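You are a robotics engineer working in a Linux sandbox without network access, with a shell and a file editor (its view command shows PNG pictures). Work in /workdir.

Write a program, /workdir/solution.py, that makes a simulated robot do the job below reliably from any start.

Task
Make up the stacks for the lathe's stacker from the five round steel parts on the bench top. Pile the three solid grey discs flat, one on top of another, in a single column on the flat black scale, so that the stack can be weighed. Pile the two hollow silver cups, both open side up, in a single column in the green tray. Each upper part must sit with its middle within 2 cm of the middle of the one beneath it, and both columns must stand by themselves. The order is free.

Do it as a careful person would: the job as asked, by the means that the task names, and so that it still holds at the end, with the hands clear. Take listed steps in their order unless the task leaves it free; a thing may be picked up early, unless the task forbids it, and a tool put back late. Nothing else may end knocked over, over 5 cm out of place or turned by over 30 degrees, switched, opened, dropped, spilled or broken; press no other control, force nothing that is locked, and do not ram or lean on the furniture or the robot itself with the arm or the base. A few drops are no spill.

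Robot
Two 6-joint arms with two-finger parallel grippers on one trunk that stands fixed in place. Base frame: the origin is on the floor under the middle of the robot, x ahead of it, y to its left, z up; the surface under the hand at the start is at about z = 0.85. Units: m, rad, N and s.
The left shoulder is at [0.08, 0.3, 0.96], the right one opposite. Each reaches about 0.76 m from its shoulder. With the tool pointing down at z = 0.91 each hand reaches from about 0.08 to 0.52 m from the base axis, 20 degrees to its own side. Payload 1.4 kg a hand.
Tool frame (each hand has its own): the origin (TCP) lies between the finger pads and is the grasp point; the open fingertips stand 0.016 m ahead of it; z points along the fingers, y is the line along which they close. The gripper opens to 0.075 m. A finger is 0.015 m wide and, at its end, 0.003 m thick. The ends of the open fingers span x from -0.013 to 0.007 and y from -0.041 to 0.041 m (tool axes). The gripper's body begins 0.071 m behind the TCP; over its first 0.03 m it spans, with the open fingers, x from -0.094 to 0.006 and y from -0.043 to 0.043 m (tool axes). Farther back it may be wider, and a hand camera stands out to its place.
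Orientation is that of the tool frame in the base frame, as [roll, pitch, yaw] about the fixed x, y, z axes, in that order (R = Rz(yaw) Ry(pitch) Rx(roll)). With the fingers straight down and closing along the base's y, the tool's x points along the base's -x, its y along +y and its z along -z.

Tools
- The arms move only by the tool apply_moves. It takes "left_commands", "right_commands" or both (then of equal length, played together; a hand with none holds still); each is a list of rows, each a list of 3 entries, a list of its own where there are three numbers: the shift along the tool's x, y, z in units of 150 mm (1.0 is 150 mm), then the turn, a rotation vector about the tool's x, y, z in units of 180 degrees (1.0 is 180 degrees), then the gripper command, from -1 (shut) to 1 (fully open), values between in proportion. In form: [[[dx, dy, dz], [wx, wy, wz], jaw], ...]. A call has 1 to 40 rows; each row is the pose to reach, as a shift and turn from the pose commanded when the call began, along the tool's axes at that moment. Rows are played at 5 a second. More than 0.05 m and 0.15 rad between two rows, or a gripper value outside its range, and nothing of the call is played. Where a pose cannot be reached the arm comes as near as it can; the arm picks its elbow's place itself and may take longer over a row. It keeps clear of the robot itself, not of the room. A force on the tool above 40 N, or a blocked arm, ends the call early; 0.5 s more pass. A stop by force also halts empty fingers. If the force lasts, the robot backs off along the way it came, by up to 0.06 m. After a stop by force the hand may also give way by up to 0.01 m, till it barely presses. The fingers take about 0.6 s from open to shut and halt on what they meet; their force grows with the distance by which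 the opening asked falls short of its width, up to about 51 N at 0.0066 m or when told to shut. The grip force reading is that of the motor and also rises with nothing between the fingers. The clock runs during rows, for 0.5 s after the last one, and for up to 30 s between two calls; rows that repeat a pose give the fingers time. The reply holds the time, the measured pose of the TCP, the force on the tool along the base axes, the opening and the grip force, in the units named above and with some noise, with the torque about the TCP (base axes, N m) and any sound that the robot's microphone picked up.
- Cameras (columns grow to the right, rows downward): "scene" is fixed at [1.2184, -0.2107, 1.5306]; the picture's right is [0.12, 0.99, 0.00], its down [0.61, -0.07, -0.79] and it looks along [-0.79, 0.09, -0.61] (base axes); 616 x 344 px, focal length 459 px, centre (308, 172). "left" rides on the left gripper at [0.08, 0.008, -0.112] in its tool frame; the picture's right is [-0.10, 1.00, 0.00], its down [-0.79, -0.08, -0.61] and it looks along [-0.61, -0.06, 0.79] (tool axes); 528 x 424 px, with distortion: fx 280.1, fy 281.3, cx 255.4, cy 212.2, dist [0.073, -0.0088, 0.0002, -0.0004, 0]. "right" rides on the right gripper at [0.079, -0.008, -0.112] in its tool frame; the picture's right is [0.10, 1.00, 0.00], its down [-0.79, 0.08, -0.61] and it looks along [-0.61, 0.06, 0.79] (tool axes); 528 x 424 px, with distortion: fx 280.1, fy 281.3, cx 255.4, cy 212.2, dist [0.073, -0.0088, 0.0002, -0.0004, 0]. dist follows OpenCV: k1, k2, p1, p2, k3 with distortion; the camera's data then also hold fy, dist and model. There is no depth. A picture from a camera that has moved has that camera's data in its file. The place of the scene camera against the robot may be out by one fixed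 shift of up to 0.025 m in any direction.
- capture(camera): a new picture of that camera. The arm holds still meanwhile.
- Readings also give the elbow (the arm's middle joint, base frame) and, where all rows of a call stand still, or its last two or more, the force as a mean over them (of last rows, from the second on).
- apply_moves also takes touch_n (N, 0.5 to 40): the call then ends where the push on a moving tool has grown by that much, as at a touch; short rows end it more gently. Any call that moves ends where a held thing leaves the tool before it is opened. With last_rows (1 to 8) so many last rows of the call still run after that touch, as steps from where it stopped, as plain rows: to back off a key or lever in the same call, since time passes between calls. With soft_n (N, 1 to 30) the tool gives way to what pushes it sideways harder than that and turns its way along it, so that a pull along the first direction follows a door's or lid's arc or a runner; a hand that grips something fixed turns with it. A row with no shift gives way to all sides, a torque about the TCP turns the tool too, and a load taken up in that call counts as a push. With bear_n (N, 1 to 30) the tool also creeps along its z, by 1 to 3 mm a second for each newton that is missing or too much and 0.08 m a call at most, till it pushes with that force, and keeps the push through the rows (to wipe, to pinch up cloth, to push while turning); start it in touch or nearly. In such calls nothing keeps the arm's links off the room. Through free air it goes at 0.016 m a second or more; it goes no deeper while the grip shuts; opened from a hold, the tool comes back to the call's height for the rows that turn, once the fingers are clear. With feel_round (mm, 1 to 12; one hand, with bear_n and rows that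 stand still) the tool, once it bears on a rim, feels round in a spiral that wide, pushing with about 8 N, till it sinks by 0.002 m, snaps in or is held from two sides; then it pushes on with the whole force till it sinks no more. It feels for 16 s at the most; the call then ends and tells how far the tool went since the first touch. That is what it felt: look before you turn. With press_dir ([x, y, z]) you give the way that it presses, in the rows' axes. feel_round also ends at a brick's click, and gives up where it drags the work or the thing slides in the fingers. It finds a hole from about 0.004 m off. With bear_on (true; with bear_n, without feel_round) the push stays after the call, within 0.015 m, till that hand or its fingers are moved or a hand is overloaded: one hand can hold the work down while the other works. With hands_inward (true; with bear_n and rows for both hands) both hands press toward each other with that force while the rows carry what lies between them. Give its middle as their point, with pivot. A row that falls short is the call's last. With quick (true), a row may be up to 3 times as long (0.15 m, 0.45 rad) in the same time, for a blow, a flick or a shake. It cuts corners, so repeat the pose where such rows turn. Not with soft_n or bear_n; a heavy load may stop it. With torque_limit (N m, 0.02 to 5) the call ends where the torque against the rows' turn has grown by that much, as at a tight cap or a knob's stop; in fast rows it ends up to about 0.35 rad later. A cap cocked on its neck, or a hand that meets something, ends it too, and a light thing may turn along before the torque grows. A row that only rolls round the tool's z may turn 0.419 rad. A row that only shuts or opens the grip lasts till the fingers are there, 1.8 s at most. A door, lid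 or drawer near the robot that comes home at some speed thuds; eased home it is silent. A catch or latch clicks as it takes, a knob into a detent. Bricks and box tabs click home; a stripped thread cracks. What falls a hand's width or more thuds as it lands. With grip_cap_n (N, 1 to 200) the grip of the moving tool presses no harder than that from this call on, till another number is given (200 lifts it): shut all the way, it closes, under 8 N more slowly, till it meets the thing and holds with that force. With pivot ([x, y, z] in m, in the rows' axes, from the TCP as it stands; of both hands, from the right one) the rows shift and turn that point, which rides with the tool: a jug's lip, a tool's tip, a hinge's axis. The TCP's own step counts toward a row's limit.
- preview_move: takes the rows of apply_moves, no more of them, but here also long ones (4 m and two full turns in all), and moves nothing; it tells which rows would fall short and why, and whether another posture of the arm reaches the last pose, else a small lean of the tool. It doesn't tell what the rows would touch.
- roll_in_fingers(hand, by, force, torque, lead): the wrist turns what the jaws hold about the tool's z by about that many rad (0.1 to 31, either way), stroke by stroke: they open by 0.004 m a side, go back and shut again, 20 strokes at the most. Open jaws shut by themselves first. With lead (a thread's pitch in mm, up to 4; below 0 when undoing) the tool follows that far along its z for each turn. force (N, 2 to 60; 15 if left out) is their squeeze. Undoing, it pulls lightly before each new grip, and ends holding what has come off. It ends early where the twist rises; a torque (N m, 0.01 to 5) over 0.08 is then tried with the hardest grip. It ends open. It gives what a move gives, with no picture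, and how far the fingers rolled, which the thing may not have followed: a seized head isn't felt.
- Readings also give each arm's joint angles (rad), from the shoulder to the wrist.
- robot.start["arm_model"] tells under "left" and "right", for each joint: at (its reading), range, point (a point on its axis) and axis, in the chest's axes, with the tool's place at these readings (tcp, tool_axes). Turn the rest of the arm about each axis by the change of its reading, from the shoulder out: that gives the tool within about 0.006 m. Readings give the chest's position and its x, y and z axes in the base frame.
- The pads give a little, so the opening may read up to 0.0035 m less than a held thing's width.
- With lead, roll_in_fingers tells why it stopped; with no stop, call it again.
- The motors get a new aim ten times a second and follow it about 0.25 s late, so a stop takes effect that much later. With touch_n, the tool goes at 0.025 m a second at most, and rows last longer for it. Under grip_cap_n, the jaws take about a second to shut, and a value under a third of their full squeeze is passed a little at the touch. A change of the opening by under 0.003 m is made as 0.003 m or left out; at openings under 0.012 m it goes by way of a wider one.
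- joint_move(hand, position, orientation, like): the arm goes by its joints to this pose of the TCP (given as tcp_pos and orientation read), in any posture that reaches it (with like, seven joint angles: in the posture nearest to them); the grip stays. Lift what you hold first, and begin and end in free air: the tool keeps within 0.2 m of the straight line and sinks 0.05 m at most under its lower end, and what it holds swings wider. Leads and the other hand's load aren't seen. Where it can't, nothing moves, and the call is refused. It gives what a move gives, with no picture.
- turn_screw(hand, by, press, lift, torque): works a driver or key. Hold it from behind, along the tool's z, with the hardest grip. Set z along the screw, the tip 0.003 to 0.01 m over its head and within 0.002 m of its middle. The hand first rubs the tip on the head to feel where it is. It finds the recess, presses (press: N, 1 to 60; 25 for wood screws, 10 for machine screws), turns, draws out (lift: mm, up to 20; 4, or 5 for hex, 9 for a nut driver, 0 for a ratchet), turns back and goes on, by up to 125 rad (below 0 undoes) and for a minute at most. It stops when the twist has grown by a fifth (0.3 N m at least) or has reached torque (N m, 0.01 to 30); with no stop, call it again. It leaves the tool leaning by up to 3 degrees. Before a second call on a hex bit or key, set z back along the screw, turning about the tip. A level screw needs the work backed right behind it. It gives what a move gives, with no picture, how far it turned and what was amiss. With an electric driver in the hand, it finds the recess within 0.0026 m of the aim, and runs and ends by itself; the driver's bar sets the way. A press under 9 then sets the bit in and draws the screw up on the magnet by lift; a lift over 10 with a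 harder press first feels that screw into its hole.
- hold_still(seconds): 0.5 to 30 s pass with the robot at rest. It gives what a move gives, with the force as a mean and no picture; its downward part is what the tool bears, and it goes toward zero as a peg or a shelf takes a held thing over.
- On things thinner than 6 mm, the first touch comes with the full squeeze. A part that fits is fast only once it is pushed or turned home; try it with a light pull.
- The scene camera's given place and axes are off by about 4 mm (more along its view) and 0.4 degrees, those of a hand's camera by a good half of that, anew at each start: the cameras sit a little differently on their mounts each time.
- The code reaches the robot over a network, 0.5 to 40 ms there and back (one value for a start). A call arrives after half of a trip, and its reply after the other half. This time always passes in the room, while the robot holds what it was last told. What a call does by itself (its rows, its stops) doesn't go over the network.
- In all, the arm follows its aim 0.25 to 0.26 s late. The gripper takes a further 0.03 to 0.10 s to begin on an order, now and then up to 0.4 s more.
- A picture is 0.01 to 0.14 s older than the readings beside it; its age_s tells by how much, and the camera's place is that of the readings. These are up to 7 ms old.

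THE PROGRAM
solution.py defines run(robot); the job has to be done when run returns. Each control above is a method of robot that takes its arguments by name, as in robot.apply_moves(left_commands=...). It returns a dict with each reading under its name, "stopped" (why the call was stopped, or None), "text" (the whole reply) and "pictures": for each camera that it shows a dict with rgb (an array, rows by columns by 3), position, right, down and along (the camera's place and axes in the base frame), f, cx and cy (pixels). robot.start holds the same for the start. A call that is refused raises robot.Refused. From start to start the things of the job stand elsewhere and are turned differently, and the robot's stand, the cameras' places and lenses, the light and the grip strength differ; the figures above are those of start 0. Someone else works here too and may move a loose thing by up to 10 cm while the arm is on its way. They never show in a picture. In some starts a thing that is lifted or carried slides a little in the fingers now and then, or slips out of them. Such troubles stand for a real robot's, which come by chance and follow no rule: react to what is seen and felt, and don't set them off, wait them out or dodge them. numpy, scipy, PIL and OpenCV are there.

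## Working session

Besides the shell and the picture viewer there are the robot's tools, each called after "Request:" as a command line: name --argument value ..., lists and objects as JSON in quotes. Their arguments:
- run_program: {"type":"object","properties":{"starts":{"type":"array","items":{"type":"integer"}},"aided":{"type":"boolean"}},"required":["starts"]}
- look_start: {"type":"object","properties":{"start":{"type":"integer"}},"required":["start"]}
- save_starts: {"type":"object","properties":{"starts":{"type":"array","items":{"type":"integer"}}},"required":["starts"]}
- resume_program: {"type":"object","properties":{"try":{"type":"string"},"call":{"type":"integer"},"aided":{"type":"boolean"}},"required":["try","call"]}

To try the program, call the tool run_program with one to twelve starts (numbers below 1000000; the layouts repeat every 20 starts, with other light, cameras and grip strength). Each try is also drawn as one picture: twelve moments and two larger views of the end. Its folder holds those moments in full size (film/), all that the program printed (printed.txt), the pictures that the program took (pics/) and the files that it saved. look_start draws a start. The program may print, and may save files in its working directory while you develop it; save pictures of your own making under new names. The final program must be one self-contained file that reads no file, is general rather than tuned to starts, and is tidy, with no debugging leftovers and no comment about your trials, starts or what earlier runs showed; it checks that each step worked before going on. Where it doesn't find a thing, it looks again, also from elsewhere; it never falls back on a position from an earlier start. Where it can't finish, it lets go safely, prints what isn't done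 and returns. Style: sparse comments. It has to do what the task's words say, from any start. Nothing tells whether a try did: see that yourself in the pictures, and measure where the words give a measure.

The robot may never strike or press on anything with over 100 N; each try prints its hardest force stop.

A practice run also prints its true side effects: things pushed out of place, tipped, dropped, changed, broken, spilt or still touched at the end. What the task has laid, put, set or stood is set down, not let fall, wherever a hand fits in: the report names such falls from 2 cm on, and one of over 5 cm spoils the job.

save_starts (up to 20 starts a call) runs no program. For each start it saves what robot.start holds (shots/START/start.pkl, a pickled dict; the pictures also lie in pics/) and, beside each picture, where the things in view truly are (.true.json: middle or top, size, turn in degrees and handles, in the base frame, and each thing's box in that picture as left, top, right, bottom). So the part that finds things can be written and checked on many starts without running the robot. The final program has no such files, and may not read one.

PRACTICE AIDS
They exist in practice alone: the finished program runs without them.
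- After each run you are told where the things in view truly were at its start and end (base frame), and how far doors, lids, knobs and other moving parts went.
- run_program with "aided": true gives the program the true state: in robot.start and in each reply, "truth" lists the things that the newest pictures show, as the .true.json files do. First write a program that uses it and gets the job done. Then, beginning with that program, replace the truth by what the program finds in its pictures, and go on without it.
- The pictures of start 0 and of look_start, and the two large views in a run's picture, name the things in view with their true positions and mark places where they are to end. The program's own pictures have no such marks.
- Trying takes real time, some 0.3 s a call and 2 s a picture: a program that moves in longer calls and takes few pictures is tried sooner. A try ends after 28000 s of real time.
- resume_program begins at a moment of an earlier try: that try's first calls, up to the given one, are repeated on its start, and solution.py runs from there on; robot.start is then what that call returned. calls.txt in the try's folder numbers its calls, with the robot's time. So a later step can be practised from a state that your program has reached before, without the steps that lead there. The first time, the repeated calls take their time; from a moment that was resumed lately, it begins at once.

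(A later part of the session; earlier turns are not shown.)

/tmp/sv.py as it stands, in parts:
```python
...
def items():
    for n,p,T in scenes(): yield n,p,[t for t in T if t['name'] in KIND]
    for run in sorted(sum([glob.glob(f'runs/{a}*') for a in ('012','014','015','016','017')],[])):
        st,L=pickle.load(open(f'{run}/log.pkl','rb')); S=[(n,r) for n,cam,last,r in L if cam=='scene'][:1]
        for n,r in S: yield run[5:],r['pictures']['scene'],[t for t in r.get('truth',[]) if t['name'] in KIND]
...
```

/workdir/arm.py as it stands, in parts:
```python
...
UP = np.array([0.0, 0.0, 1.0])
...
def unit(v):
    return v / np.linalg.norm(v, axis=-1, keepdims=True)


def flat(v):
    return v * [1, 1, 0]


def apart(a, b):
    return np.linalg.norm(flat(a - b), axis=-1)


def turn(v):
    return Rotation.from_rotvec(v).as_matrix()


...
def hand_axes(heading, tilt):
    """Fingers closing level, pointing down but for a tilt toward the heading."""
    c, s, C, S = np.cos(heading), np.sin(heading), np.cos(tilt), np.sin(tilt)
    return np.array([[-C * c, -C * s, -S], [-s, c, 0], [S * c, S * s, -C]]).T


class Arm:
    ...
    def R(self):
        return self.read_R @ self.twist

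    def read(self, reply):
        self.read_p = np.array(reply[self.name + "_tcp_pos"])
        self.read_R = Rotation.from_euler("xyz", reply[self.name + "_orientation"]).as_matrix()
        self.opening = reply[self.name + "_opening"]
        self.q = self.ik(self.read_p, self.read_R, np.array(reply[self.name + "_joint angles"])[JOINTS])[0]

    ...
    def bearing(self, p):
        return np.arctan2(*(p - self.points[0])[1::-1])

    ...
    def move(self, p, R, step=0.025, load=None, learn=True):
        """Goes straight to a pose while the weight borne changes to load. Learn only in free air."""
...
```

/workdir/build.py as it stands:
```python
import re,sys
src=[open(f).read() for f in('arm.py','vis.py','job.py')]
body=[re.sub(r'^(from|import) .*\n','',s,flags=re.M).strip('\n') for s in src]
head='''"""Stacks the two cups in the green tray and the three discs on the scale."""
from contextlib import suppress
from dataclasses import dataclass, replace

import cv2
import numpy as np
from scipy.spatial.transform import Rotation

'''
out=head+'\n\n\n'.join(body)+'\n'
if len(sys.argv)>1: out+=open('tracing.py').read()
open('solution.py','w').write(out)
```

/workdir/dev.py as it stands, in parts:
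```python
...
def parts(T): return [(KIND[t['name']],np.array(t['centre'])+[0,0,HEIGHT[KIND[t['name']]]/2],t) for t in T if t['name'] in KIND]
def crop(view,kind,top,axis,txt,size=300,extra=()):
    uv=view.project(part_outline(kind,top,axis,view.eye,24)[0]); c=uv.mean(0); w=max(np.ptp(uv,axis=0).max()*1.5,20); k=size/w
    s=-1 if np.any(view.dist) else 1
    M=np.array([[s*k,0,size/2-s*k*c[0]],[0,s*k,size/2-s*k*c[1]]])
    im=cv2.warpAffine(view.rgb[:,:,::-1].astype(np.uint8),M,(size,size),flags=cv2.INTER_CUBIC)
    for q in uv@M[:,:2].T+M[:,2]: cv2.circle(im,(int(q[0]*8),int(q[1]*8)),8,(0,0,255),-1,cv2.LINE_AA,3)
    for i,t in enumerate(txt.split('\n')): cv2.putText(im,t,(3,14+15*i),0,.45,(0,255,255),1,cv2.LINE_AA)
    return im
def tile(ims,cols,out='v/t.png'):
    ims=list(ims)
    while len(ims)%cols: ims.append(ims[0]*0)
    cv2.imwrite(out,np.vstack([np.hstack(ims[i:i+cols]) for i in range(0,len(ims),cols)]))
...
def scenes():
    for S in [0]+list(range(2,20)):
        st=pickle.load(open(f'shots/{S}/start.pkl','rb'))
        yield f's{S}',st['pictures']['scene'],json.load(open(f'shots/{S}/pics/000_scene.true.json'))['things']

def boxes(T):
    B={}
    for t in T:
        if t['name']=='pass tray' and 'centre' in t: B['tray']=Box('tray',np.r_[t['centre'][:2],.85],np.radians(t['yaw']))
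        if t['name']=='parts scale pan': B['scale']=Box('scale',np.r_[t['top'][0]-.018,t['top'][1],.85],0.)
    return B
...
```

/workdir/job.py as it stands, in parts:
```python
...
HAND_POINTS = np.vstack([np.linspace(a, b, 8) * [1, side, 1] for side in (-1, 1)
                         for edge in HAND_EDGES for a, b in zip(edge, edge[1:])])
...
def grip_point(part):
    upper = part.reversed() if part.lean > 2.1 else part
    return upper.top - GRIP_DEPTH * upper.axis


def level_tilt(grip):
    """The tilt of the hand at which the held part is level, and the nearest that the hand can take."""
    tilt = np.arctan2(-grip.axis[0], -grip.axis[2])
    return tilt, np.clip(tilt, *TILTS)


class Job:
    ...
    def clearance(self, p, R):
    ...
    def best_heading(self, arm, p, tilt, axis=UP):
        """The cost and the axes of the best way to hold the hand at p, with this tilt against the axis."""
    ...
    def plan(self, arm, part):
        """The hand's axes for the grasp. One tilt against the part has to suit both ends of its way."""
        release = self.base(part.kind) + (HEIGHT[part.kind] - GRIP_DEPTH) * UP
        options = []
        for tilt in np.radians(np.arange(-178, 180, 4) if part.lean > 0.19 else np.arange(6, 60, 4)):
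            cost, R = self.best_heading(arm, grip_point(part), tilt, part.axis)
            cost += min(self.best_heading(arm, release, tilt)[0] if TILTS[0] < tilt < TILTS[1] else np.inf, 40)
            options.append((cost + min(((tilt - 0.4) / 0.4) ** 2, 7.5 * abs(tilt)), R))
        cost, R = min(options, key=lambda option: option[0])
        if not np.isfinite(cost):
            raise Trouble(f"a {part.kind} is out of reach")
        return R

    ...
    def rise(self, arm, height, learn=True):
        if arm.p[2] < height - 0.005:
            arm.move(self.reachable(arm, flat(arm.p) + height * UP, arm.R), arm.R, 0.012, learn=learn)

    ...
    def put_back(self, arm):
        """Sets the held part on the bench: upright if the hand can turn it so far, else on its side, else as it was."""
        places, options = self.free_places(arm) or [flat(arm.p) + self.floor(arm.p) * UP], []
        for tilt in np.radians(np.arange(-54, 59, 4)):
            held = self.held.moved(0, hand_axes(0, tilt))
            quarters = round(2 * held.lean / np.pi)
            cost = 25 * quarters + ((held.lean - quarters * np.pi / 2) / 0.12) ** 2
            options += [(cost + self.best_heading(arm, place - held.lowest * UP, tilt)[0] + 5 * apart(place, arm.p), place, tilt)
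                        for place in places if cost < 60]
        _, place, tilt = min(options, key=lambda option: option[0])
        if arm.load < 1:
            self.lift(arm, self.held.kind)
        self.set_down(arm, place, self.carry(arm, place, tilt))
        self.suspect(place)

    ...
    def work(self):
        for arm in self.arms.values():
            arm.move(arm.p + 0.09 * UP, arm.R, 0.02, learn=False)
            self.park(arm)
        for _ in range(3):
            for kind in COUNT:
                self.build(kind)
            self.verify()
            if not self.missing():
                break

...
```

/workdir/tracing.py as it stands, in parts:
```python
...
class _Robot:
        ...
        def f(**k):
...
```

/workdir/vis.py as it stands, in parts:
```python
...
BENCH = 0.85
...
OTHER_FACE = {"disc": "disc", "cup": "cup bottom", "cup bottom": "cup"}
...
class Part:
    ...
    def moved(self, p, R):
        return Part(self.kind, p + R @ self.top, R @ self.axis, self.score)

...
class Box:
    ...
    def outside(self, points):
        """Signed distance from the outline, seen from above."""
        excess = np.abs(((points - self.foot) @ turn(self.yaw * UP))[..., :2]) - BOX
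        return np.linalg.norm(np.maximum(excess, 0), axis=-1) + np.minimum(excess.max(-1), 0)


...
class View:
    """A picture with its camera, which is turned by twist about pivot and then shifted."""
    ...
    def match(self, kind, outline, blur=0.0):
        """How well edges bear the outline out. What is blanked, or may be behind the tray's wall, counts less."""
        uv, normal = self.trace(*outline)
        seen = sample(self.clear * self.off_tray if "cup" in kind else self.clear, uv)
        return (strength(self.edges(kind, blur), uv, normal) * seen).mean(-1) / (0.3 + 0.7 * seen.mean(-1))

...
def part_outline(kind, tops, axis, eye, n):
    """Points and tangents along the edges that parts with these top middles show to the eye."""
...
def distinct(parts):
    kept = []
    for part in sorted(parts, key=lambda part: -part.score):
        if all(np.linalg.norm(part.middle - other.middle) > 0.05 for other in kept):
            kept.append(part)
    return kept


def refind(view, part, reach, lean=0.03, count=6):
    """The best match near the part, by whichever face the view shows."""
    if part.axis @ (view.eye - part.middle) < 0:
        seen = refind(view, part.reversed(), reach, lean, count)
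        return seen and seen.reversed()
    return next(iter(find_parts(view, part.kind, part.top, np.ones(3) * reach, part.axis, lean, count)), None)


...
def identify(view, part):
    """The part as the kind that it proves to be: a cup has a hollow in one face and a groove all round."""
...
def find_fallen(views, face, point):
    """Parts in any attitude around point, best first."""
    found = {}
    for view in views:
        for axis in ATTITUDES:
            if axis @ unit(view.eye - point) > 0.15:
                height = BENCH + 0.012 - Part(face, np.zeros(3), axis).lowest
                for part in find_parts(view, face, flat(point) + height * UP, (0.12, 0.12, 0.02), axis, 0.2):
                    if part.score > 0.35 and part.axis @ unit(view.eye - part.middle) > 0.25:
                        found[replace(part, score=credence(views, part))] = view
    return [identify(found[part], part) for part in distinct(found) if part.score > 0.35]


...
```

```bash
cd /workdir && cat > /tmp/p2.py <<'E'
import sys,pickle,json,time; sys.path.insert(0,'/workdir')
from job import *
import dev
class Rb: 
    Refused=Exception
rng=np.random.default_rng(0); D=np.degrees
for S in [0]+list(range(2,20)):
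    rb=Rb(); rb.start=pickle.load(open(f'shots/{S}/start.pkl','rb')); T=json.load(open(f'shots/{S}/pics/000_scene.true.json'))['things']
    J=Job(rb); J.boxes={k:Box(k,b.foot,b.yaw) for k,b in dev.boxes(T).items()}; arm=J.arms['right']
    if len(J.boxes)<2: continue
    P=[Part(k,top,UP) for k,top,_ in dev.parts(T)]; cups=sorted([p for p in P if p.kind=='cup'],key=lambda p:p.top[0])
    J.loose=[p for p in P if p is not cups[0]]; J.vacant=[flat(cups[0].top)+BENCH*UP]
    tray=J.boxes['tray']; mode=S%3
    if mode==0: at=tray.foot+turn(tray.yaw*UP)@np.r_[rng.uniform(-.06,.06),rng.uniform(-.04,.04),.004]
    else: at=flat(cups[0].top)*.7+flat(tray.foot)*.3+BENCH*UP; at=at if tray.outside(at)>.04 else J.vacant[0]
    part=Part('cup',at,-UP)
    if mode==2: a=turn(rng.uniform(0,6.28)*UP)[0]; part=Part('cup',at+.03*UP+.0135*a,a)
    txt=f"{S} {['tray','bench','side'][mode]} r{apart(at,arm.points[0]):.2f}:"; t0=time.time()
    for i in range(4):
        try: R=J.plan(arm,part)
        except Trouble as e: txt+=str(e); break
        p=grip_point(part); J.held=Part('cup',(part.top-p)@R*[1,0,1],unit(part.axis@R*[1,0,1]))
        txt+=f" grasp t{D(np.arctan2(-R[2,0],-R[2,2])):.0f} s{D(np.arctan2(-R[0,1],R[1,1])-arm.bearing(p)):.0f} c{J.clearance(p,R)*1000:.0f} rel{D(level_tilt(J.held)[0]):.0f}"
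        if np.ptp(level_tilt(J.held))<.1: txt+=' DONE'; break
        arm.read_p=p; arm.load=3; got={}
        J.carry=lambda a,b,t: got.update(t=t) or J.best_heading(a,b-J.held.moved(0,hand_axes(0,t)).lowest*UP,t)[1]
        J.set_down=lambda a,b,R: got.update(b=b,R=R)
        J.put_back(arm); arm.load=0; R=got['R']; h=J.held.moved(0,R); b=got['b']
        txt+=f" > t{D(got['t']):.0f} s{D(np.arctan2(-R[0,1],R[1,1])-arm.bearing(b)):.0f} c{J.clearance(b-h.lowest*UP,R)*1000:.0f} lean{D(h.lean):.0f} |"
        q=round(2*h.lean/np.pi); a=[UP,unit(flat(h.axis)),-UP][q]; part=Part('cup',b+[.027*UP,.03*UP+.0135*a,0*UP][q],a)
    print(txt,f'{time.time()-t0:.0f}s',flush=True)
E
OMP_NUM_THREADS=1 timeout 560 python /tmp/p2.py
```

```text
0 tray r0.56: grasp t54 s10 c14 rel-126 > t-38 s-90 c17 lean88 | grasp t-36 s89 c0 rel54 DONE 9s
2 side r0.47: grasp t16 s-28 c2 rel106 > t18 s0 c21 lean88 | grasp t0 s-0 c14 rel90 > t58 s0 c12 lean32 | grasp t34 s0 c15 rel34 DONE 9s
3 tray r0.46: grasp t38 s-35 c10 rel-142 > t-46 s90 c14 lean96 | grasp t-32 s-88 c1 rel58 DONE 8s
4 bench r0.43: grasp t50 s-9 c16 rel-130 > t-34 s75 c20 lean96 | grasp t32 s77 c15 rel-58 > t-46 s90 c11 lean12 | grasp t14 s0 c14 rel14 DONE 12s
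5 side r0.40: grasp t-0 s19 c19 rel90 > t58 s0 c12 lean32 | grasp t22 s0 c15 rel22 DONE 4s
6 tray r0.53: grasp t46 s48 c17 rel-134 > t-42 s90 c18 lean92 | grasp t-36 s-88 c0 rel54 DONE 8s
7 bench r0.45: grasp t50 s2 c16 rel-130 > t-34 s75 c20 lean96 | grasp t32 s77 c15 rel-58 > t-46 s-90 c11 lean12 | grasp t22 s0 c15 rel22 DONE 11s
8 side r0.46: grasp t52 s-13 c20 rel-38 > t-34 s90 c14 lean4 | grasp t34 s0 c15 rel34 DONE 7s
9 tray r0.57: grasp t54 s57 c11 rel-126 > t-38 s90 c17 lean88 | grasp t-36 s-88 c-1 rel54 DONE 11s
10 bench r0.43: grasp t50 s1 c16 rel-130 > t-34 s75 c20 lean96 | grasp t32 s77 c15 rel-58 > t-46 s90 c11 lean12 | grasp t22 s-45 c15 rel22 DONE 9s
11 side r0.42: grasp t-4 s-26 c12 rel86 > t58 s0 c11 lean28 | grasp t22 s0 c15 rel22 DONE 5s
12 tray r0.59: grasp t58 s19 c0 rel-122 > t-34 s90 c18 lean88 | grasp t-36 s-88 c-1 rel54 DONE 11s
13 bench r0.48: grasp t50 s-0 c16 rel-130 > t-38 s90 c18 lean92 | grasp t-8 s-89 c18 rel82 > t58 s-0 c10 lean24 | grasp t22 s-0 c15 rel22 DONE 16s
14 side r0.48: grasp t-36 s74 c0 rel54 DONE 2s
15 tray r0.53: grasp t30 s-26 c14 rel-150 > t-46 s90 c17 lean104 | grasp t-32 s-88 c1 rel58 DONE 7s
16 bench r0.39: grasp t50 s-2 c16 rel-130 > t-38 s90 c16 lean92 | grasp t-36 s-88 c0 rel54 DONE 7s
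17 side r0.49: grasp t52 s-35 c10 rel-38 > t-34 s90 c14 lean4 | grasp t34 s0 c15 rel34 DONE 8s
18 tray r0.44: grasp t34 s10 c15 rel-146 > t-38 s90 c17 lean108 | grasp t-36 s-88 c0 rel54 DONE 6s
19 bench r0.43: grasp t50 s-3 c16 rel-130 > t-38 s90 c18 lean92 | grasp t-44 s-89 c14 rel46 DONE 8s
```

```bash
cd /workdir && cat > /tmp/p3.py <<'E'
import sys; sys.path.insert(0,'/workdir')
from job import *
for t in (-54,-46,-36,0,50):
    R=hand_axes(0,np.radians(t)); P=HAND_POINTS@R.T+0.008*(HAND_POINTS[:,2:]>-.03)*UP
    i=P[:,2].argmin(); print(t,P[i].round(3),HAND_POINTS[i].round(3),P[:,0].min().round(3),P[:,0].max().round(3))
E
python /tmp/p3.py; sed -i 's/^        txt+=f" grasp/        pts=p+HAND_POINTS@R.T; txt+=str([(round(float(b[pts[:,2]<t].min()),3),round(t,3)) for b,t in J.obstacles(pts,p) if (pts[:,2]<t).any() and b[pts[:,2]<t].min()<.01])\n&/; s/^for S in .*/for S in [0,3,14,16]:/' /tmp/p2.py; python /tmp/p2.py; cat /tmp/c0.txt /tmp/c1.txt | wc -l
```

```text
-54 [ 0.113 -0.066 -0.034] [-0.094 -0.066 -0.071] -0.017 0.113
-46 [ 0.116 -0.066 -0.018] [-0.094 -0.066 -0.071] -0.016 0.116
-36 [ 0.001 -0.041 -0.013] [-0.013 -0.041  0.016] -0.015 0.118
0 [-0.007 -0.041 -0.008] [ 0.007 -0.041  0.016] -0.095 0.094
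50 [ 0.008 -0.041 -0.008] [ 0.007 -0.041  0.016] -0.143 0.021
0 tray r0.56:[] grasp t54 s10 c14 rel-126 > t-38 s-90 c17 lean88 |[] grasp t-36 s89 c0 rel54 DONE 9s
3 tray r0.41:[(0.008, 0.905)] grasp t2 s7 c8 rel-178 > t58 s0 c14 lean124 |[] grasp t-0 s-0 c12 rel90 > t58 s0 c12 lean32 |[] grasp t22 s0 c15 rel22 DONE 9s
14 side r0.48:[] grasp t4 s44 c12 rel94 > t2 s0 c22 lean92 |[] grasp t0 s-0 c22 rel90 > t58 s0 c12 lean32 |[] grasp t22 s0 c15 rel22 DONE 9s
16 bench r0.39:[] grasp t50 s-2 c16 rel-130 > t-38 s90 c16 lean92 |[] grasp t-36 s-88 c0 rel54 DONE 6s
40
```

```bash
cd /workdir && python - <<'E'
s=open('job.py').read()
def rep(a,b,cnt=1):
    global s
    assert s.count(a)==cnt,(a,s.count(a)); s=s.replace(a,b)
rep('cost = 25 * quarters + ((held','cost = (0, 30, 45)[quarters] + ((held')
rep('''        options = []
        for tilt in np.radians(np.arange(-178, 180, 4) if part.lean > 0.19 else np.arange(6, 60, 4)):''','''        tilts, regrasp = (np.arange(-178, 180, 4), 8) if part.lean > 0.19 else (np.arange(6, 60, 4), 40)
        options = []
        for tilt in np.radians(tilts):''')
rep('else np.inf, 40)','else np.inf, regrasp)')
open('job.py','w').write(s)
E
python build.py dev; sed -n 23,27p runs/016_start33/calls.txt | cut -c1-150; sleep 500; cat /tmp/c0.txt /tmp/c1.txt | wc -l
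```

```text
23 46.2 s apply_moves
24 48.3 s apply_moves
25 48.3 s capture
26 50.4 s apply_moves
27 52.8 s apply_moves
74
```

Request:
resume_program --try "016_start33" --call 25 --aided true

```text
start 33: the program ran to its end; ended at 56 s after 4 calls; force stops 0; side effects: cup c2 tipped; cup c2 was dropped, not set down; turned bearing cup was let fall 6 cm into its place; picture: runs/018_start33/film.png
truly, at the start (base frame, m): steel billet middle [0.42, 0.412, 0.864], turned 17.0 degrees; parts scale pan top [0.548, 0.17, 0.868], turned -90.0 degrees; steel billet middle [0.63, 0.432, 0.864], turned -101.0 degrees; steel billet middle [0.539, 0.352, 0.864], turned -36.0 degrees; turned bearing cup middle [0.487, -0.022, 0.863], turned 6.0 degrees; pass tray top [0.555, -0.328, 0.854], turned -154.0 degrees; turned bearing cup middle [0.583, -0.065, 0.863], turned -2.0 degrees; parts scale middle [0.53, 0.17, 0.859], turned -90.0 degrees; parts scale tare button middle [0.444, 0.115, 0.869], slid to -0.0 (shut 0.0, open 0.002); pass tray middle [0.555, -0.328, 0.877], turned -154.0 degrees; left bench drawer middle [0.582, -0.374, 0.713], slid to 0.0 (shut 0.0, open 0.38)
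truly, at the end (base frame, m): steel billet middle [0.42, 0.412, 0.864], turned 17.0 degrees; parts scale pan top [0.548, 0.17, 0.868], turned -90.0 degrees; steel billet middle [0.63, 0.432, 0.864], turned -101.0 degrees; steel billet middle [0.539, 0.352, 0.864], turned -36.0 degrees; turned bearing cup middle [0.5, -0.159, 0.863], turned 112.0 degrees; pass tray top [0.555, -0.329, 0.854], turned -154.0 degrees; turned bearing cup middle [0.583, -0.065, 0.863], turned -2.0 degrees; pass tray middle [0.555, -0.329, 0.877], turned -154.0 degrees; parts scale tare button middle [0.444, 0.115, 0.869], slid to -0.0 (shut 0.0, open 0.002); parts scale middle [0.53, 0.17, 0.859], turned -90.0 degrees
truly, parts that move: parts scale tare button slides from 0 (shut) to 2 (open) mm: -0 at the start, -0 to -0 on the way, -0 at the end; left bench drawer slides from 0 (shut) to 380 (open) mm: 0 at the start, 0 to 0 on the way, 0 at the end
Giving up: a pose is out of reach
Not done: 2 cup(s) not stacked on the tray; 3 disc(s) not stacked on the scale
```

```bash
cd /workdir && cat runs/018_start33/trace.txt | cut -c1-200; cat runs/018_start33/calls.txt | tail -5; python - <<'E'
import pickle
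st,L=pickle.load(open('runs/018_start33/log.pkl','rb')); print({k:v for k,v in st.items() if k.startswith(('left_t','right_t','right_j','left_j','right_o'))}); print(st['arm_model']['right']['at'])
E
cat /tmp/c0.txt /tmp/c1.txt | grep -E 'NONE|KIND|BAD|MISS' | sort; cat /tmp/c0.txt /tmp/c1.txt | grep -o 'ok:[a-z]*[0-9]*/[0-9]*' | sed 's/[0-9]*\//\//' | sort | uniq -c
```

```text
     mv l [0.24, 0.32, 1.13] err [57.0, 8.0, 10.0] rot 13 load 0.0 q2 1.35
     mv l [0.24, 0.32, 1.04] err [1.0, -1.0, -0.0] rot 1 load 0.0 q2 1.87
Giving up: a pose is out of reach
     mv r [0.48, -0.256, 0.98] err [-2.0, -1.0, -3.0] rot 1 load 0.0 q2 0.98
Not done: 2 cup(s) not stacked on the tray; 3 disc(s) not stacked on the scale
25 48.3 s capture
26 50.9 s apply_moves
27 53.6 s apply_moves
28 54.3 s joint_move
29 56.5 s apply_moves
{'left_tcp_pos': [0.2399, 0.3198, 1.0398], 'left_joint angles': [-0.108, -0.37, 0.0, 1.869, 1.395, 1.545, -0.103], 'right_tcp_pos': [0.5153, -0.2527, 0.944], 'right_orientation': [-3.088, 0.405, 1.956], 'right_opening': 0.0, 'right_joint angles': [0.161, 0.798, 0.0, 0.841, 1.464, 1.976, 1.349]}
[0.00332, 0.13945, 0.0, 2.06455, 0.93462, 1.57499, -0.00663]
23_0296 d 23 ok:disc1/0@0.64 MISS0
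23_0306 d 44 ok:disc1/0@0.60 ok:cup3/0@0.51 MISS0
23_0435 c 49 KIND:disc88/90@0.37 MISS90
23_0581 c 30 ok:cup2/0@0.60 MISS90
23_0624 c 41 ok:cup1/0@0.63 KIND:disc91/90@0.40
23_0630 c 35 ok:cup2/0@0.57 BAD:cup39/0@0.38 MISS90
27_0029 c 30 ok:cup171/180@0.62 NONE:cup170/180@0.41
27_0410 c 47 ok:cup176/180@0.66 MISS30
27_0421 c 44 ok:cup178/180@0.65 MISS30
27_0729 d 30 ok:cup4/0@0.51 BAD:disc7/0@0.36
27_0846 c 48 ok:cup178/180@0.67 MISS31
27_0854 c 46 ok:cup175/180@0.64 MISS31
31_0086 c 77 ok:cup91/90@0.47 MISS0
31_0180 c 35 ok:cup1/0@0.61 BAD:cup12/0@0.39
31_0239 c 32 ok:cup5/0@0.40 MISS90
31_0538 c 43 ok:cup90/90@0.43 BAD:cup29/0@0.38
31_0698 c 26 ok:cup4/0@0.59 BAD:cup13/0@0.40
31_0805 c 31 ok:cup1/0@0.66 MISS90
31_0920 c 30 ok:cup2/0@0.50 MISS90
33_0175 c 39 ok:cup4/0@0.53 BAD:cup2/180@0.44
33_0310 d 29 ok:disc1/0@0.68 MISS0
33_0328 d 33 ok:disc1/0@0.68 MISS0
33_0618 c 27 ok:cup2/0@0.62 BAD:cup90/0@0.36
37_0227 d 32 ok:disc1/0@0.50 MISS0
37_0393 c 31 ok:cup177/180@0.58 BAD:cup101/0@0.39
37_0844 d 24 ok:disc4/0@0.53 MISS0
37_0850 d 19 ok:disc1/0@0.57 MISS0
     30 ok:cup/0
     24 ok:cup/180
      1 ok:cup/19
     10 ok:cup/90
     16 ok:disc/0
      1 ok:disc/90
```

```bash
cd /workdir && python - <<'E'
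s=open('job.py').read()
def rep(a,b,cnt=1):
    global s
    assert s.count(a)==cnt,(a,s.count(a)); s=s.replace(a,b)
rep('arm.move(arm.p + 0.09 * UP, arm.R, 0.02, learn=False)','self.rise(arm, 0.975, learn=False)')
open('job.py','w').write(s)
s=open('vis.py').read()
rep('''    return [identify(found[part], part) for part in distinct(found) if part.score > 0.35]
''','''    kept = []
    for part in distinct(found):
        sight = unit(part.middle - found[part].eye)
        if part.score > 0.35 and all(np.linalg.norm(np.cross(sight, other.middle - part.middle)) > 0.04 for other in kept):
            kept.append(identify(found[part], part))
    return kept
''')
open('vis.py','w').write(s)
E
python build.py dev
cat > /tmp/fk.py <<'E'
import sys,glob,pickle,time,os; sys.path.insert(0,'/workdir')
from dev import *
import vis
ims=[]; _id=vis.identify
def idn(view,part):
    fits=[refind(view,Part(k,part.top,part.axis),.025,.06) for k in ("disc","cup","cup bottom")]
    r=_id(view,part)
    at=[float(view.match('cup',part_outline(k,part.top,part.axis,view.eye,24))) for k in ("disc","cup","cup bottom")]
    ims.append(crop(view,part.kind,part.top,part.axis,f"{name[4:]} {r.kind} {np.degrees(r.lean):.0f} {part.score:.2f}\n"+' '.join(f'{f.score if f else 0:.2f}' for f in fits)+'\n'+' '.join(f'{a:.2f}' for a in at),250)); return r
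vis.identify=idn
for name in ['016_23_0435','016_23_0624','016_23_0630','016_33_0175','016_31_0538','016_37_0393']:
    c=pickle.load(open(f'/tmp/set/{name}.pkl','rb')); V=[View(*v) for v in c['views']]
    find_fallen(V,OTHER_FACE[c['kind']],c['point'])
tile(ims,6)
E
OMP_NUM_THREADS=1 python /tmp/fk.py
```

```text
(no output)
```

View /workdir/v/t.png

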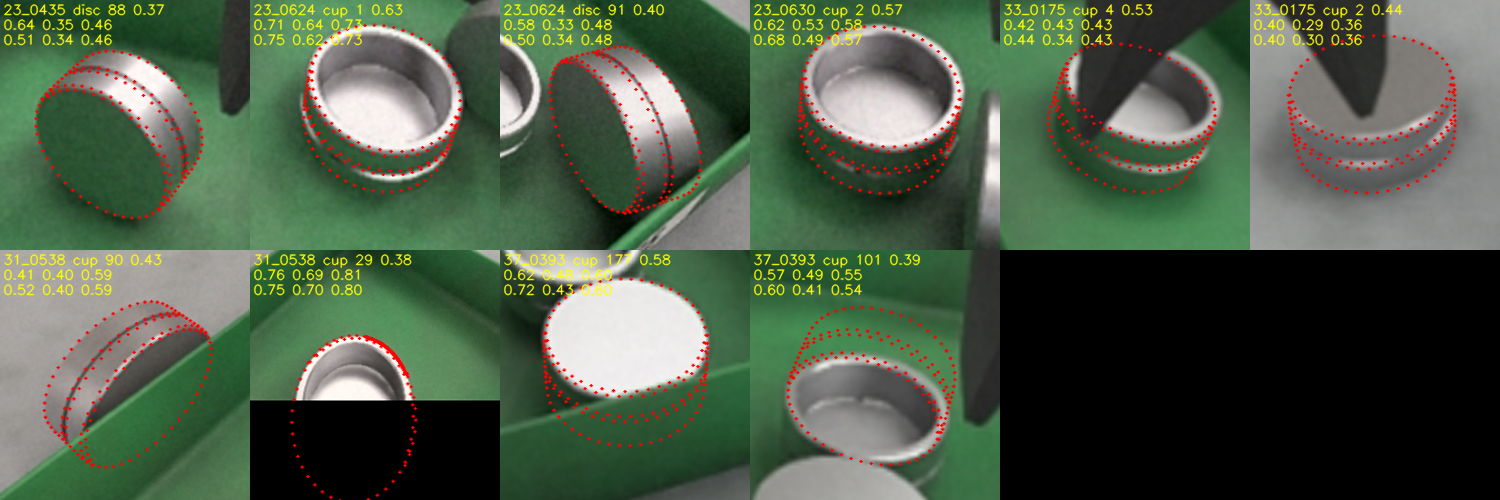

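Request:
resume_program --try "016_start33" --call 25 --aided true

```text
start 33: the program ran to its end; ended at 892 s after 308 calls; force stops 0; side effects: none; picture: runs/019_start33/film.png
truly, at the start (base frame, m): steel billet middle [0.42, 0.412, 0.864], turned 17.0 degrees; parts scale pan top [0.548, 0.17, 0.868], turned -90.0 degrees; steel billet middle [0.63, 0.432, 0.864], turned -101.0 degrees; steel billet middle [0.539, 0.352, 0.864], turned -36.0 degrees; turned bearing cup middle [0.487, -0.022, 0.863], turned 6.0 degrees; pass tray top [0.555, -0.328, 0.854], turned -154.0 degrees; turned bearing cup middle [0.583, -0.065, 0.863], turned -2.0 degrees; parts scale middle [0.53, 0.17, 0.859], turned -90.0 degrees; parts scale tare button middle [0.444, 0.115, 0.869], slid to -0.0 (shut 0.0, open 0.002); pass tray middle [0.555, -0.328, 0.877], turned -154.0 degrees; left bench drawer middle [0.582, -0.374, 0.713], slid to 0.0 (shut 0.0, open 0.38)
truly, at the end (base frame, m): steel billet middle [0.531, 0.168, 0.882], turned -15.0 degrees; parts scale pan top [0.548, 0.17, 0.868], turned -90.0 degrees; steel billet middle [0.528, 0.167, 0.91], turned -58.0 degrees; steel billet middle [0.527, 0.166, 0.938], turned -130.0 degrees; turned bearing cup middle [0.556, -0.334, 0.867], turned -75.0 degrees; pass tray top [0.556, -0.329, 0.854], turned -154.0 degrees; turned bearing cup middle [0.561, -0.337, 0.894], turned -27.0 degrees; parts scale tare button middle [0.444, 0.115, 0.869], slid to -0.0 (shut 0.0, open 0.002); pass tray middle [0.556, -0.329, 0.877], turned -154.0 degrees; parts scale middle [0.53, 0.17, 0.859], turned -90.0 degrees
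truly, parts that move: parts scale tare button slides from 0 (shut) to 2 (open) mm: -0 at the start, -0 to -0 on the way, -0 at the end; left bench drawer slides from 0 (shut) to 380 (open) mm: 0 at the start, 0 to 0 on the way, 0 at the end
Trying again: the cup has to be laid flat first
Trying again: the cup has to be laid flat first
Trying again: the cup has to be laid flat first
Trying again: the cup has to be laid flat first
Both columns stand.
```

```bash
cd /workdir && grep -vE '^     mv|capture (left|scene)' runs/019_start33/trace.txt | awk '/STACKED cup/{n++} n<2' | grep -v 'near.*None' | sed 's/^ *//' | cut -c1-175 | tail -n +14 | head -120
```

```text
grip [-3.0, -1.0, -5.0] lean 1
box tray ([0.556, -0.336, 0.851], 0.38)
base [0.556, -0.336, 0.854] shift [-0.018, -0.012, 0.0]
#27 capture right [([0.556, -0.334, 0.867], 0), ([0.5, -0.159, 0.863], 180)]
spot cup [0.556, -0.337, 0.882] tilt 3 s0.69 d [0.0, -0.0, 1.0]
STACKED cup [0.556, -0.337, 0.882] tilt 0 s0.00
survey [('disc', [0.5, -0.16], 0.75), ('cup', [0.42, 0.4], 0.7), ('disc', [0.63, 0.42], 0.67), ('disc', [0.54, 0.34], 0.66)] [('scale', [0.529, 0.165], 0.7), ('tray', [0.556, 
#33 capture right [([0.556, -0.334, 0.867], 0), ([0.5, -0.159, 0.863], 180)]
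#35 capture right [([0.556, -0.334, 0.867], 0), ([0.5, -0.159, 0.863], 180)]
#37 capture right [([0.556, -0.334, 0.867], 0), ([0.5, -0.159, 0.863], 180)]
#39 capture right [([0.556, -0.334, 0.867], 0), ([0.5, -0.159, 0.863], 180)]
#41 capture right [([0.556, -0.334, 0.867], 0), ([0.5, -0.159, 0.863], 180)]
#43 capture right [([0.556, -0.334, 0.867], 0), ([0.5, -0.159, 0.863], 180)]
#45 capture right [([0.556, -0.334, 0.867], 0), ([0.5, -0.159, 0.863], 180)]
#47 capture right [([0.556, -0.334, 0.867], 0), ([0.5, -0.159, 0.863], 180)]
#49 capture right [([0.556, -0.334, 0.867], 0), ([0.5, -0.159, 0.863], 180)]
#51 capture right [([0.556, -0.334, 0.867], 0), ([0.5, -0.159, 0.863], 180)]
#53 capture right [([0.556, -0.334, 0.867], 0), ([0.5, -0.159, 0.863], 180)]
fallen ['cup [0.505, -0.156, 0.846] tilt 180 s0.55']
near [0.502, -0.163, 0.878] (True,): cup [0.505, -0.156, 0.846] tilt 180 s0.55
plan tilt 50 rel -130 swing 7 clear 0.013 twist [-3.5, -0.8, 2.3] dz -0.002 fr [0.7, 0.9, 0.6, 0.8, 1.0, 1.2]
#55 capture right [([0.556, -0.334, 0.867], 0), ([0.5, -0.159, 0.863], 180)]
spot cup [0.507, -0.16, 0.847] tilt 179 s0.48 d [2.0, -4.0, 1.0]
#57 capture right [([0.556, -0.334, 0.867], 0), ([0.5, -0.159, 0.863], 180)]
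spot cup [0.506, -0.159, 0.848] tilt 180 s0.47 d [-1.0, 1.0, 0.0]
Trying again: the cup has to be laid flat first
carried to [0.454, -0.176, 0.85] tilt -38 swing 90 lean 91
#71 capture right [([0.556, -0.334, 0.867], 0), ([0.457, -0.18, 0.879], 90)]
spot cup [0.552, -0.331, 0.885] tilt 1 s0.65 d [-4.0, 5.0, 4.0]
spot cup [0.558, -0.332, 0.88] tilt 1 s0.64 d [2.0, 5.0, -2.0]
#73 capture right [([0.556, -0.334, 0.867], 0), ([0.457, -0.18, 0.879], 90)]
#75 capture right [([0.556, -0.334, 0.867], 0), ([0.457, -0.18, 0.879], 90)]
#77 capture right [([0.556, -0.334, 0.867], 0), ([0.457, -0.18, 0.879], 90)]
fallen []
survey [('disc', [0.42, 0.4], 0.7), ('disc', [0.63, 0.42], 0.67), ('disc', [0.54, 0.34], 0.66), ('cup', [0.46, -0.18], 0.36)] [('scale', [0.529, 0.165], 0.7), ('tray', [0.556,
#82 capture right [([0.556, -0.334, 0.867], 0), ([0.457, -0.18, 0.879], 90)]
#84 capture right [([0.556, -0.334, 0.867], 0), ([0.457, -0.18, 0.879], 90)]
#86 capture right [([0.556, -0.334, 0.867], 0), ([0.457, -0.18, 0.879], 90)]
#88 capture right [([0.556, -0.334, 0.867], 0), ([0.457, -0.18, 0.879], 90)]
#90 capture right [([0.556, -0.334, 0.867], 0), ([0.457, -0.18, 0.879], 90)]
#92 capture right [([0.556, -0.334, 0.867], 0), ([0.457, -0.18, 0.879], 90)]
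#94 capture right [([0.556, -0.334, 0.867], 0), ([0.457, -0.18, 0.879], 90)]
#96 capture right [([0.556, -0.334, 0.867], 0), ([0.457, -0.18, 0.879], 90)]
#98 capture right [([0.556, -0.334, 0.867], 0), ([0.457, -0.18, 0.879], 90)]
#100 capture right [([0.556, -0.334, 0.867], 0), ([0.457, -0.18, 0.879], 90)]
#102 capture right [([0.556, -0.334, 0.867], 0), ([0.457, -0.18, 0.879], 90)]
fallen []
#104 capture right [([0.556, -0.334, 0.867], 0), ([0.457, -0.18, 0.879], 90)]
#106 capture right [([0.556, -0.334, 0.867], 0), ([0.457, -0.18, 0.879], 90)]
#108 capture right [([0.556, -0.334, 0.867], 0), ([0.457, -0.18, 0.879], 90)]
fallen ['cup [0.461, -0.167, 0.88] tilt 90 s0.36']
near [0.463, -0.18, 0.878] (True,): cup [0.461, -0.167, 0.88] tilt 90 s0.36
plan tilt 40 rel -50 swing -87 clear 0.019 twist [-3.5, -0.8, 2.3] dz -0.002 fr [0.7, 0.8, 0.8, 0.7, 1.1, 1.5]
#110 capture right [([0.556, -0.334, 0.867], 0), ([0.457, -0.18, 0.879], 90)]
spot cup [0.454, -0.173, 0.882] tilt 92 s0.41 d [-7.0, -6.0, 3.0]
#112 capture right [([0.556, -0.334, 0.867], 0), ([0.457, -0.18, 0.879], 90)]
spot cup [0.452, -0.17, 0.883] tilt 91 s0.51 d [-2.0, 3.0, 1.0]
Trying again: the cup has to be laid flat first
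carried to [0.454, -0.176, 0.85] tilt -42 swing 90 lean 9
#127 capture right [([0.556, -0.334, 0.867], 0), ([0.444, -0.183, 0.863], 180)]
spot cup [0.557, -0.332, 0.881] tilt 1 s0.64 d [1.0, 5.0, -1.0]
spot cup [0.558, -0.332, 0.88] tilt 1 s0.64 d [2.0, 5.0, -2.0]
#129 capture right [([0.556, -0.334, 0.867], 0), ([0.444, -0.183, 0.863], 180)]
#131 capture right [([0.556, -0.334, 0.867], 0), ([0.444, -0.183, 0.863], 180)]
#133 capture right [([0.556, -0.334, 0.867], 0), ([0.444, -0.183, 0.863], 180)]
fallen ['cup [0.441, -0.181, 0.846] tilt 178 s0.57']
near [0.454, -0.176, 0.878] (True,): cup [0.441, -0.181, 0.846] tilt 178 s0.57
plan tilt 49 rel -130 swing -10 clear 0.012 twist [-3.5, -0.8, 2.3] dz -0.002 fr [0.6, 0.9, 0.6, 0.3, 0.7, 1.2]
#135 capture right [([0.556, -0.334, 0.867], 0), ([0.444, -0.183, 0.863], 180)]
spot cup [0.45, -0.186, 0.848] tilt 179 s0.49 d [9.0, -5.0, 2.0]
#137 capture right [([0.556, -0.334, 0.867], 0), ([0.444, -0.183, 0.863], 180)]
spot cup [0.449, -0.186, 0.848] tilt 179 s0.46 d [-1.0, 1.0, 0.0]
Trying again: the cup has to be laid flat first
carried to [0.449, -0.186, 0.85] tilt -42 swing 90 lean 90
#151 capture right [([0.556, -0.334, 0.867], 0), ([0.442, -0.196, 0.88], 90)]
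spot cup [0.555, -0.332, 0.883] tilt 1 s0.65 d [-1.0, 5.0, 1.0]
spot cup [0.558, -0.332, 0.879] tilt 1 s0.64 d [2.0, 5.0, -2.0]
#153 capture right [([0.556, -0.334, 0.867], 0), ([0.442, -0.196, 0.88], 90)]
#155 capture right [([0.556, -0.334, 0.867], 0), ([0.442, -0.196, 0.88], 90)]
#157 capture right [([0.556, -0.334, 0.867], 0), ([0.442, -0.196, 0.88], 90)]
fallen []
survey [('disc', [0.42, 0.4], 0.69), ('disc', [0.63, 0.42], 0.67), ('disc', [0.54, 0.34], 0.66), ('cup', [0.43, -0.22], 0.37)] [('scale', [0.529, 0.165], 0.7), ('tray', [0.556
#162 capture right [([0.556, -0.334, 0.867], 0), ([0.442, -0.196, 0.88], 90)]
#164 capture right [([0.556, -0.334, 0.867], 0), ([0.442, -0.196, 0.88], 90)]
#166 capture right [([0.556, -0.334, 0.867], 0), ([0.442, -0.196, 0.88], 90)]
#168 capture right [([0.556, -0.334, 0.867], 0), ([0.442, -0.196, 0.88], 90)]
#170 capture right [([0.556, -0.334, 0.867], 0), ([0.442, -0.196, 0.88], 90)]
#172 capture right [([0.556, -0.334, 0.867], 0), ([0.442, -0.196, 0.88], 90)]
#174 capture right [([0.556, -0.334, 0.867], 0), ([0.442, -0.196, 0.88], 90)]
#176 capture right [([0.556, -0.334, 0.867], 0), ([0.442, -0.196, 0.88], 90)]
#178 capture right [([0.556, -0.334, 0.867], 0), ([0.442, -0.196, 0.88], 90)]
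#180 capture right [([0.556, -0.334, 0.867], 0), ([0.442, -0.196, 0.88], 90)]
#182 capture right [([0.556, -0.334, 0.867], 0), ([0.442, -0.196, 0.88], 90)]
fallen ['cup [0.456, -0.209, 0.88] tilt 90 s0.36']
near [0.449, -0.186, 0.878] (True,): cup [0.456, -0.209, 0.88] tilt 90 s0.36
plan tilt -4 rel 86 swing -81 clear 0.016 twist [-3.5, -0.8, 2.3] dz -0.002 fr [1.0, 0.6, 0.3, 0.5, 0.8, 1.5]
#184 capture right [([0.556, -0.334, 0.867], 0), ([0.442, -0.196, 0.88], 90)]
spot cup [0.448, -0.213, 0.874] tilt 88 s0.47 d [-8.0, -5.0, -6.0]
#187 capture right [([0.556, -0.334, 0.867], 0), ([0.442, -0.196, 0.88], 90)]
spot cup [0.447, -0.213, 0.875] tilt 88 s0.46 d [-1.0, 1.0, 1.0]
#189 capture right [([0.556, -0.334, 0.867], 0), ([0.442, -0.196, 0.88], 90)]
spot cup [0.443, -0.209, 0.874] tilt 87 s0.44 d [-3.0, 3.0, -1.0]
#191 capture right [([0.556, -0.334, 0.867], 0), ([0.442, -0.196, 0.88], 90)]
spot cup [0.443, -0.209, 0.875] tilt 87 s0.44 d [0.0, 1.0, 1.0]
Trying again: the cup has to be laid flat first
carried to [0.443, -0.209, 0.85] tilt 58 swing 0 lean 26
#205 capture right [([0.556, -0.334, 0.867], 0), ([0.437, -0.212, 0.863], 0)]
spot cup [0.553, -0.332, 0.885] tilt 1 s0.64 d [-3.0, 5.0, 3.0]
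spot cup [0.558, -0.332, 0.879] tilt 1 s0.62 d [2.0, 4.0, -2.0]
#207 capture right [([0.556, -0.334, 0.867], 0), ([0.437, -0.212, 0.863], 0)]
near [0.443, -0.209, 0.878] (True,): cup [0.442, -0.213, 0.877] tilt 0 s0.50
plan tilt 26 rel 26 swing 0 clear 0.015 twist [-1.2, -2.0, 1.1] dz -0.002 fr [0.7, 0.9, 0.7, 1.1, 0.8, 1.2]
#209 capture right [([0.556, -0.334, 0.867], 0), ([0.437, -0.212, 0.863], 0)]
spot cup [0.445, -0.215, 0.872] tilt 1 s0.53 d [3.0, -2.0, -5.0]
#211 capture right [([0.556, -0.334, 0.867], 0), ([0.437, -0.212, 0.863], 0)]
spot cup [0.442, -0.214, 0.879] tilt 2 s0.55 d [-3.0, 0.0, 2.0]
carried to [0.556, -0.337, 0.882] tilt 26 swing 0 lean 0
#216 capture right [([0.556, -0.334, 0.867], 0), ([0.553, -0.336, 0.943], 1)]
spot cup [0.556, -0.338, 0.957] tilt 2 s0.64 d [0.0, -1.0, -0.0]
grip [2.0, -1.0, -4.0] lean 2
```

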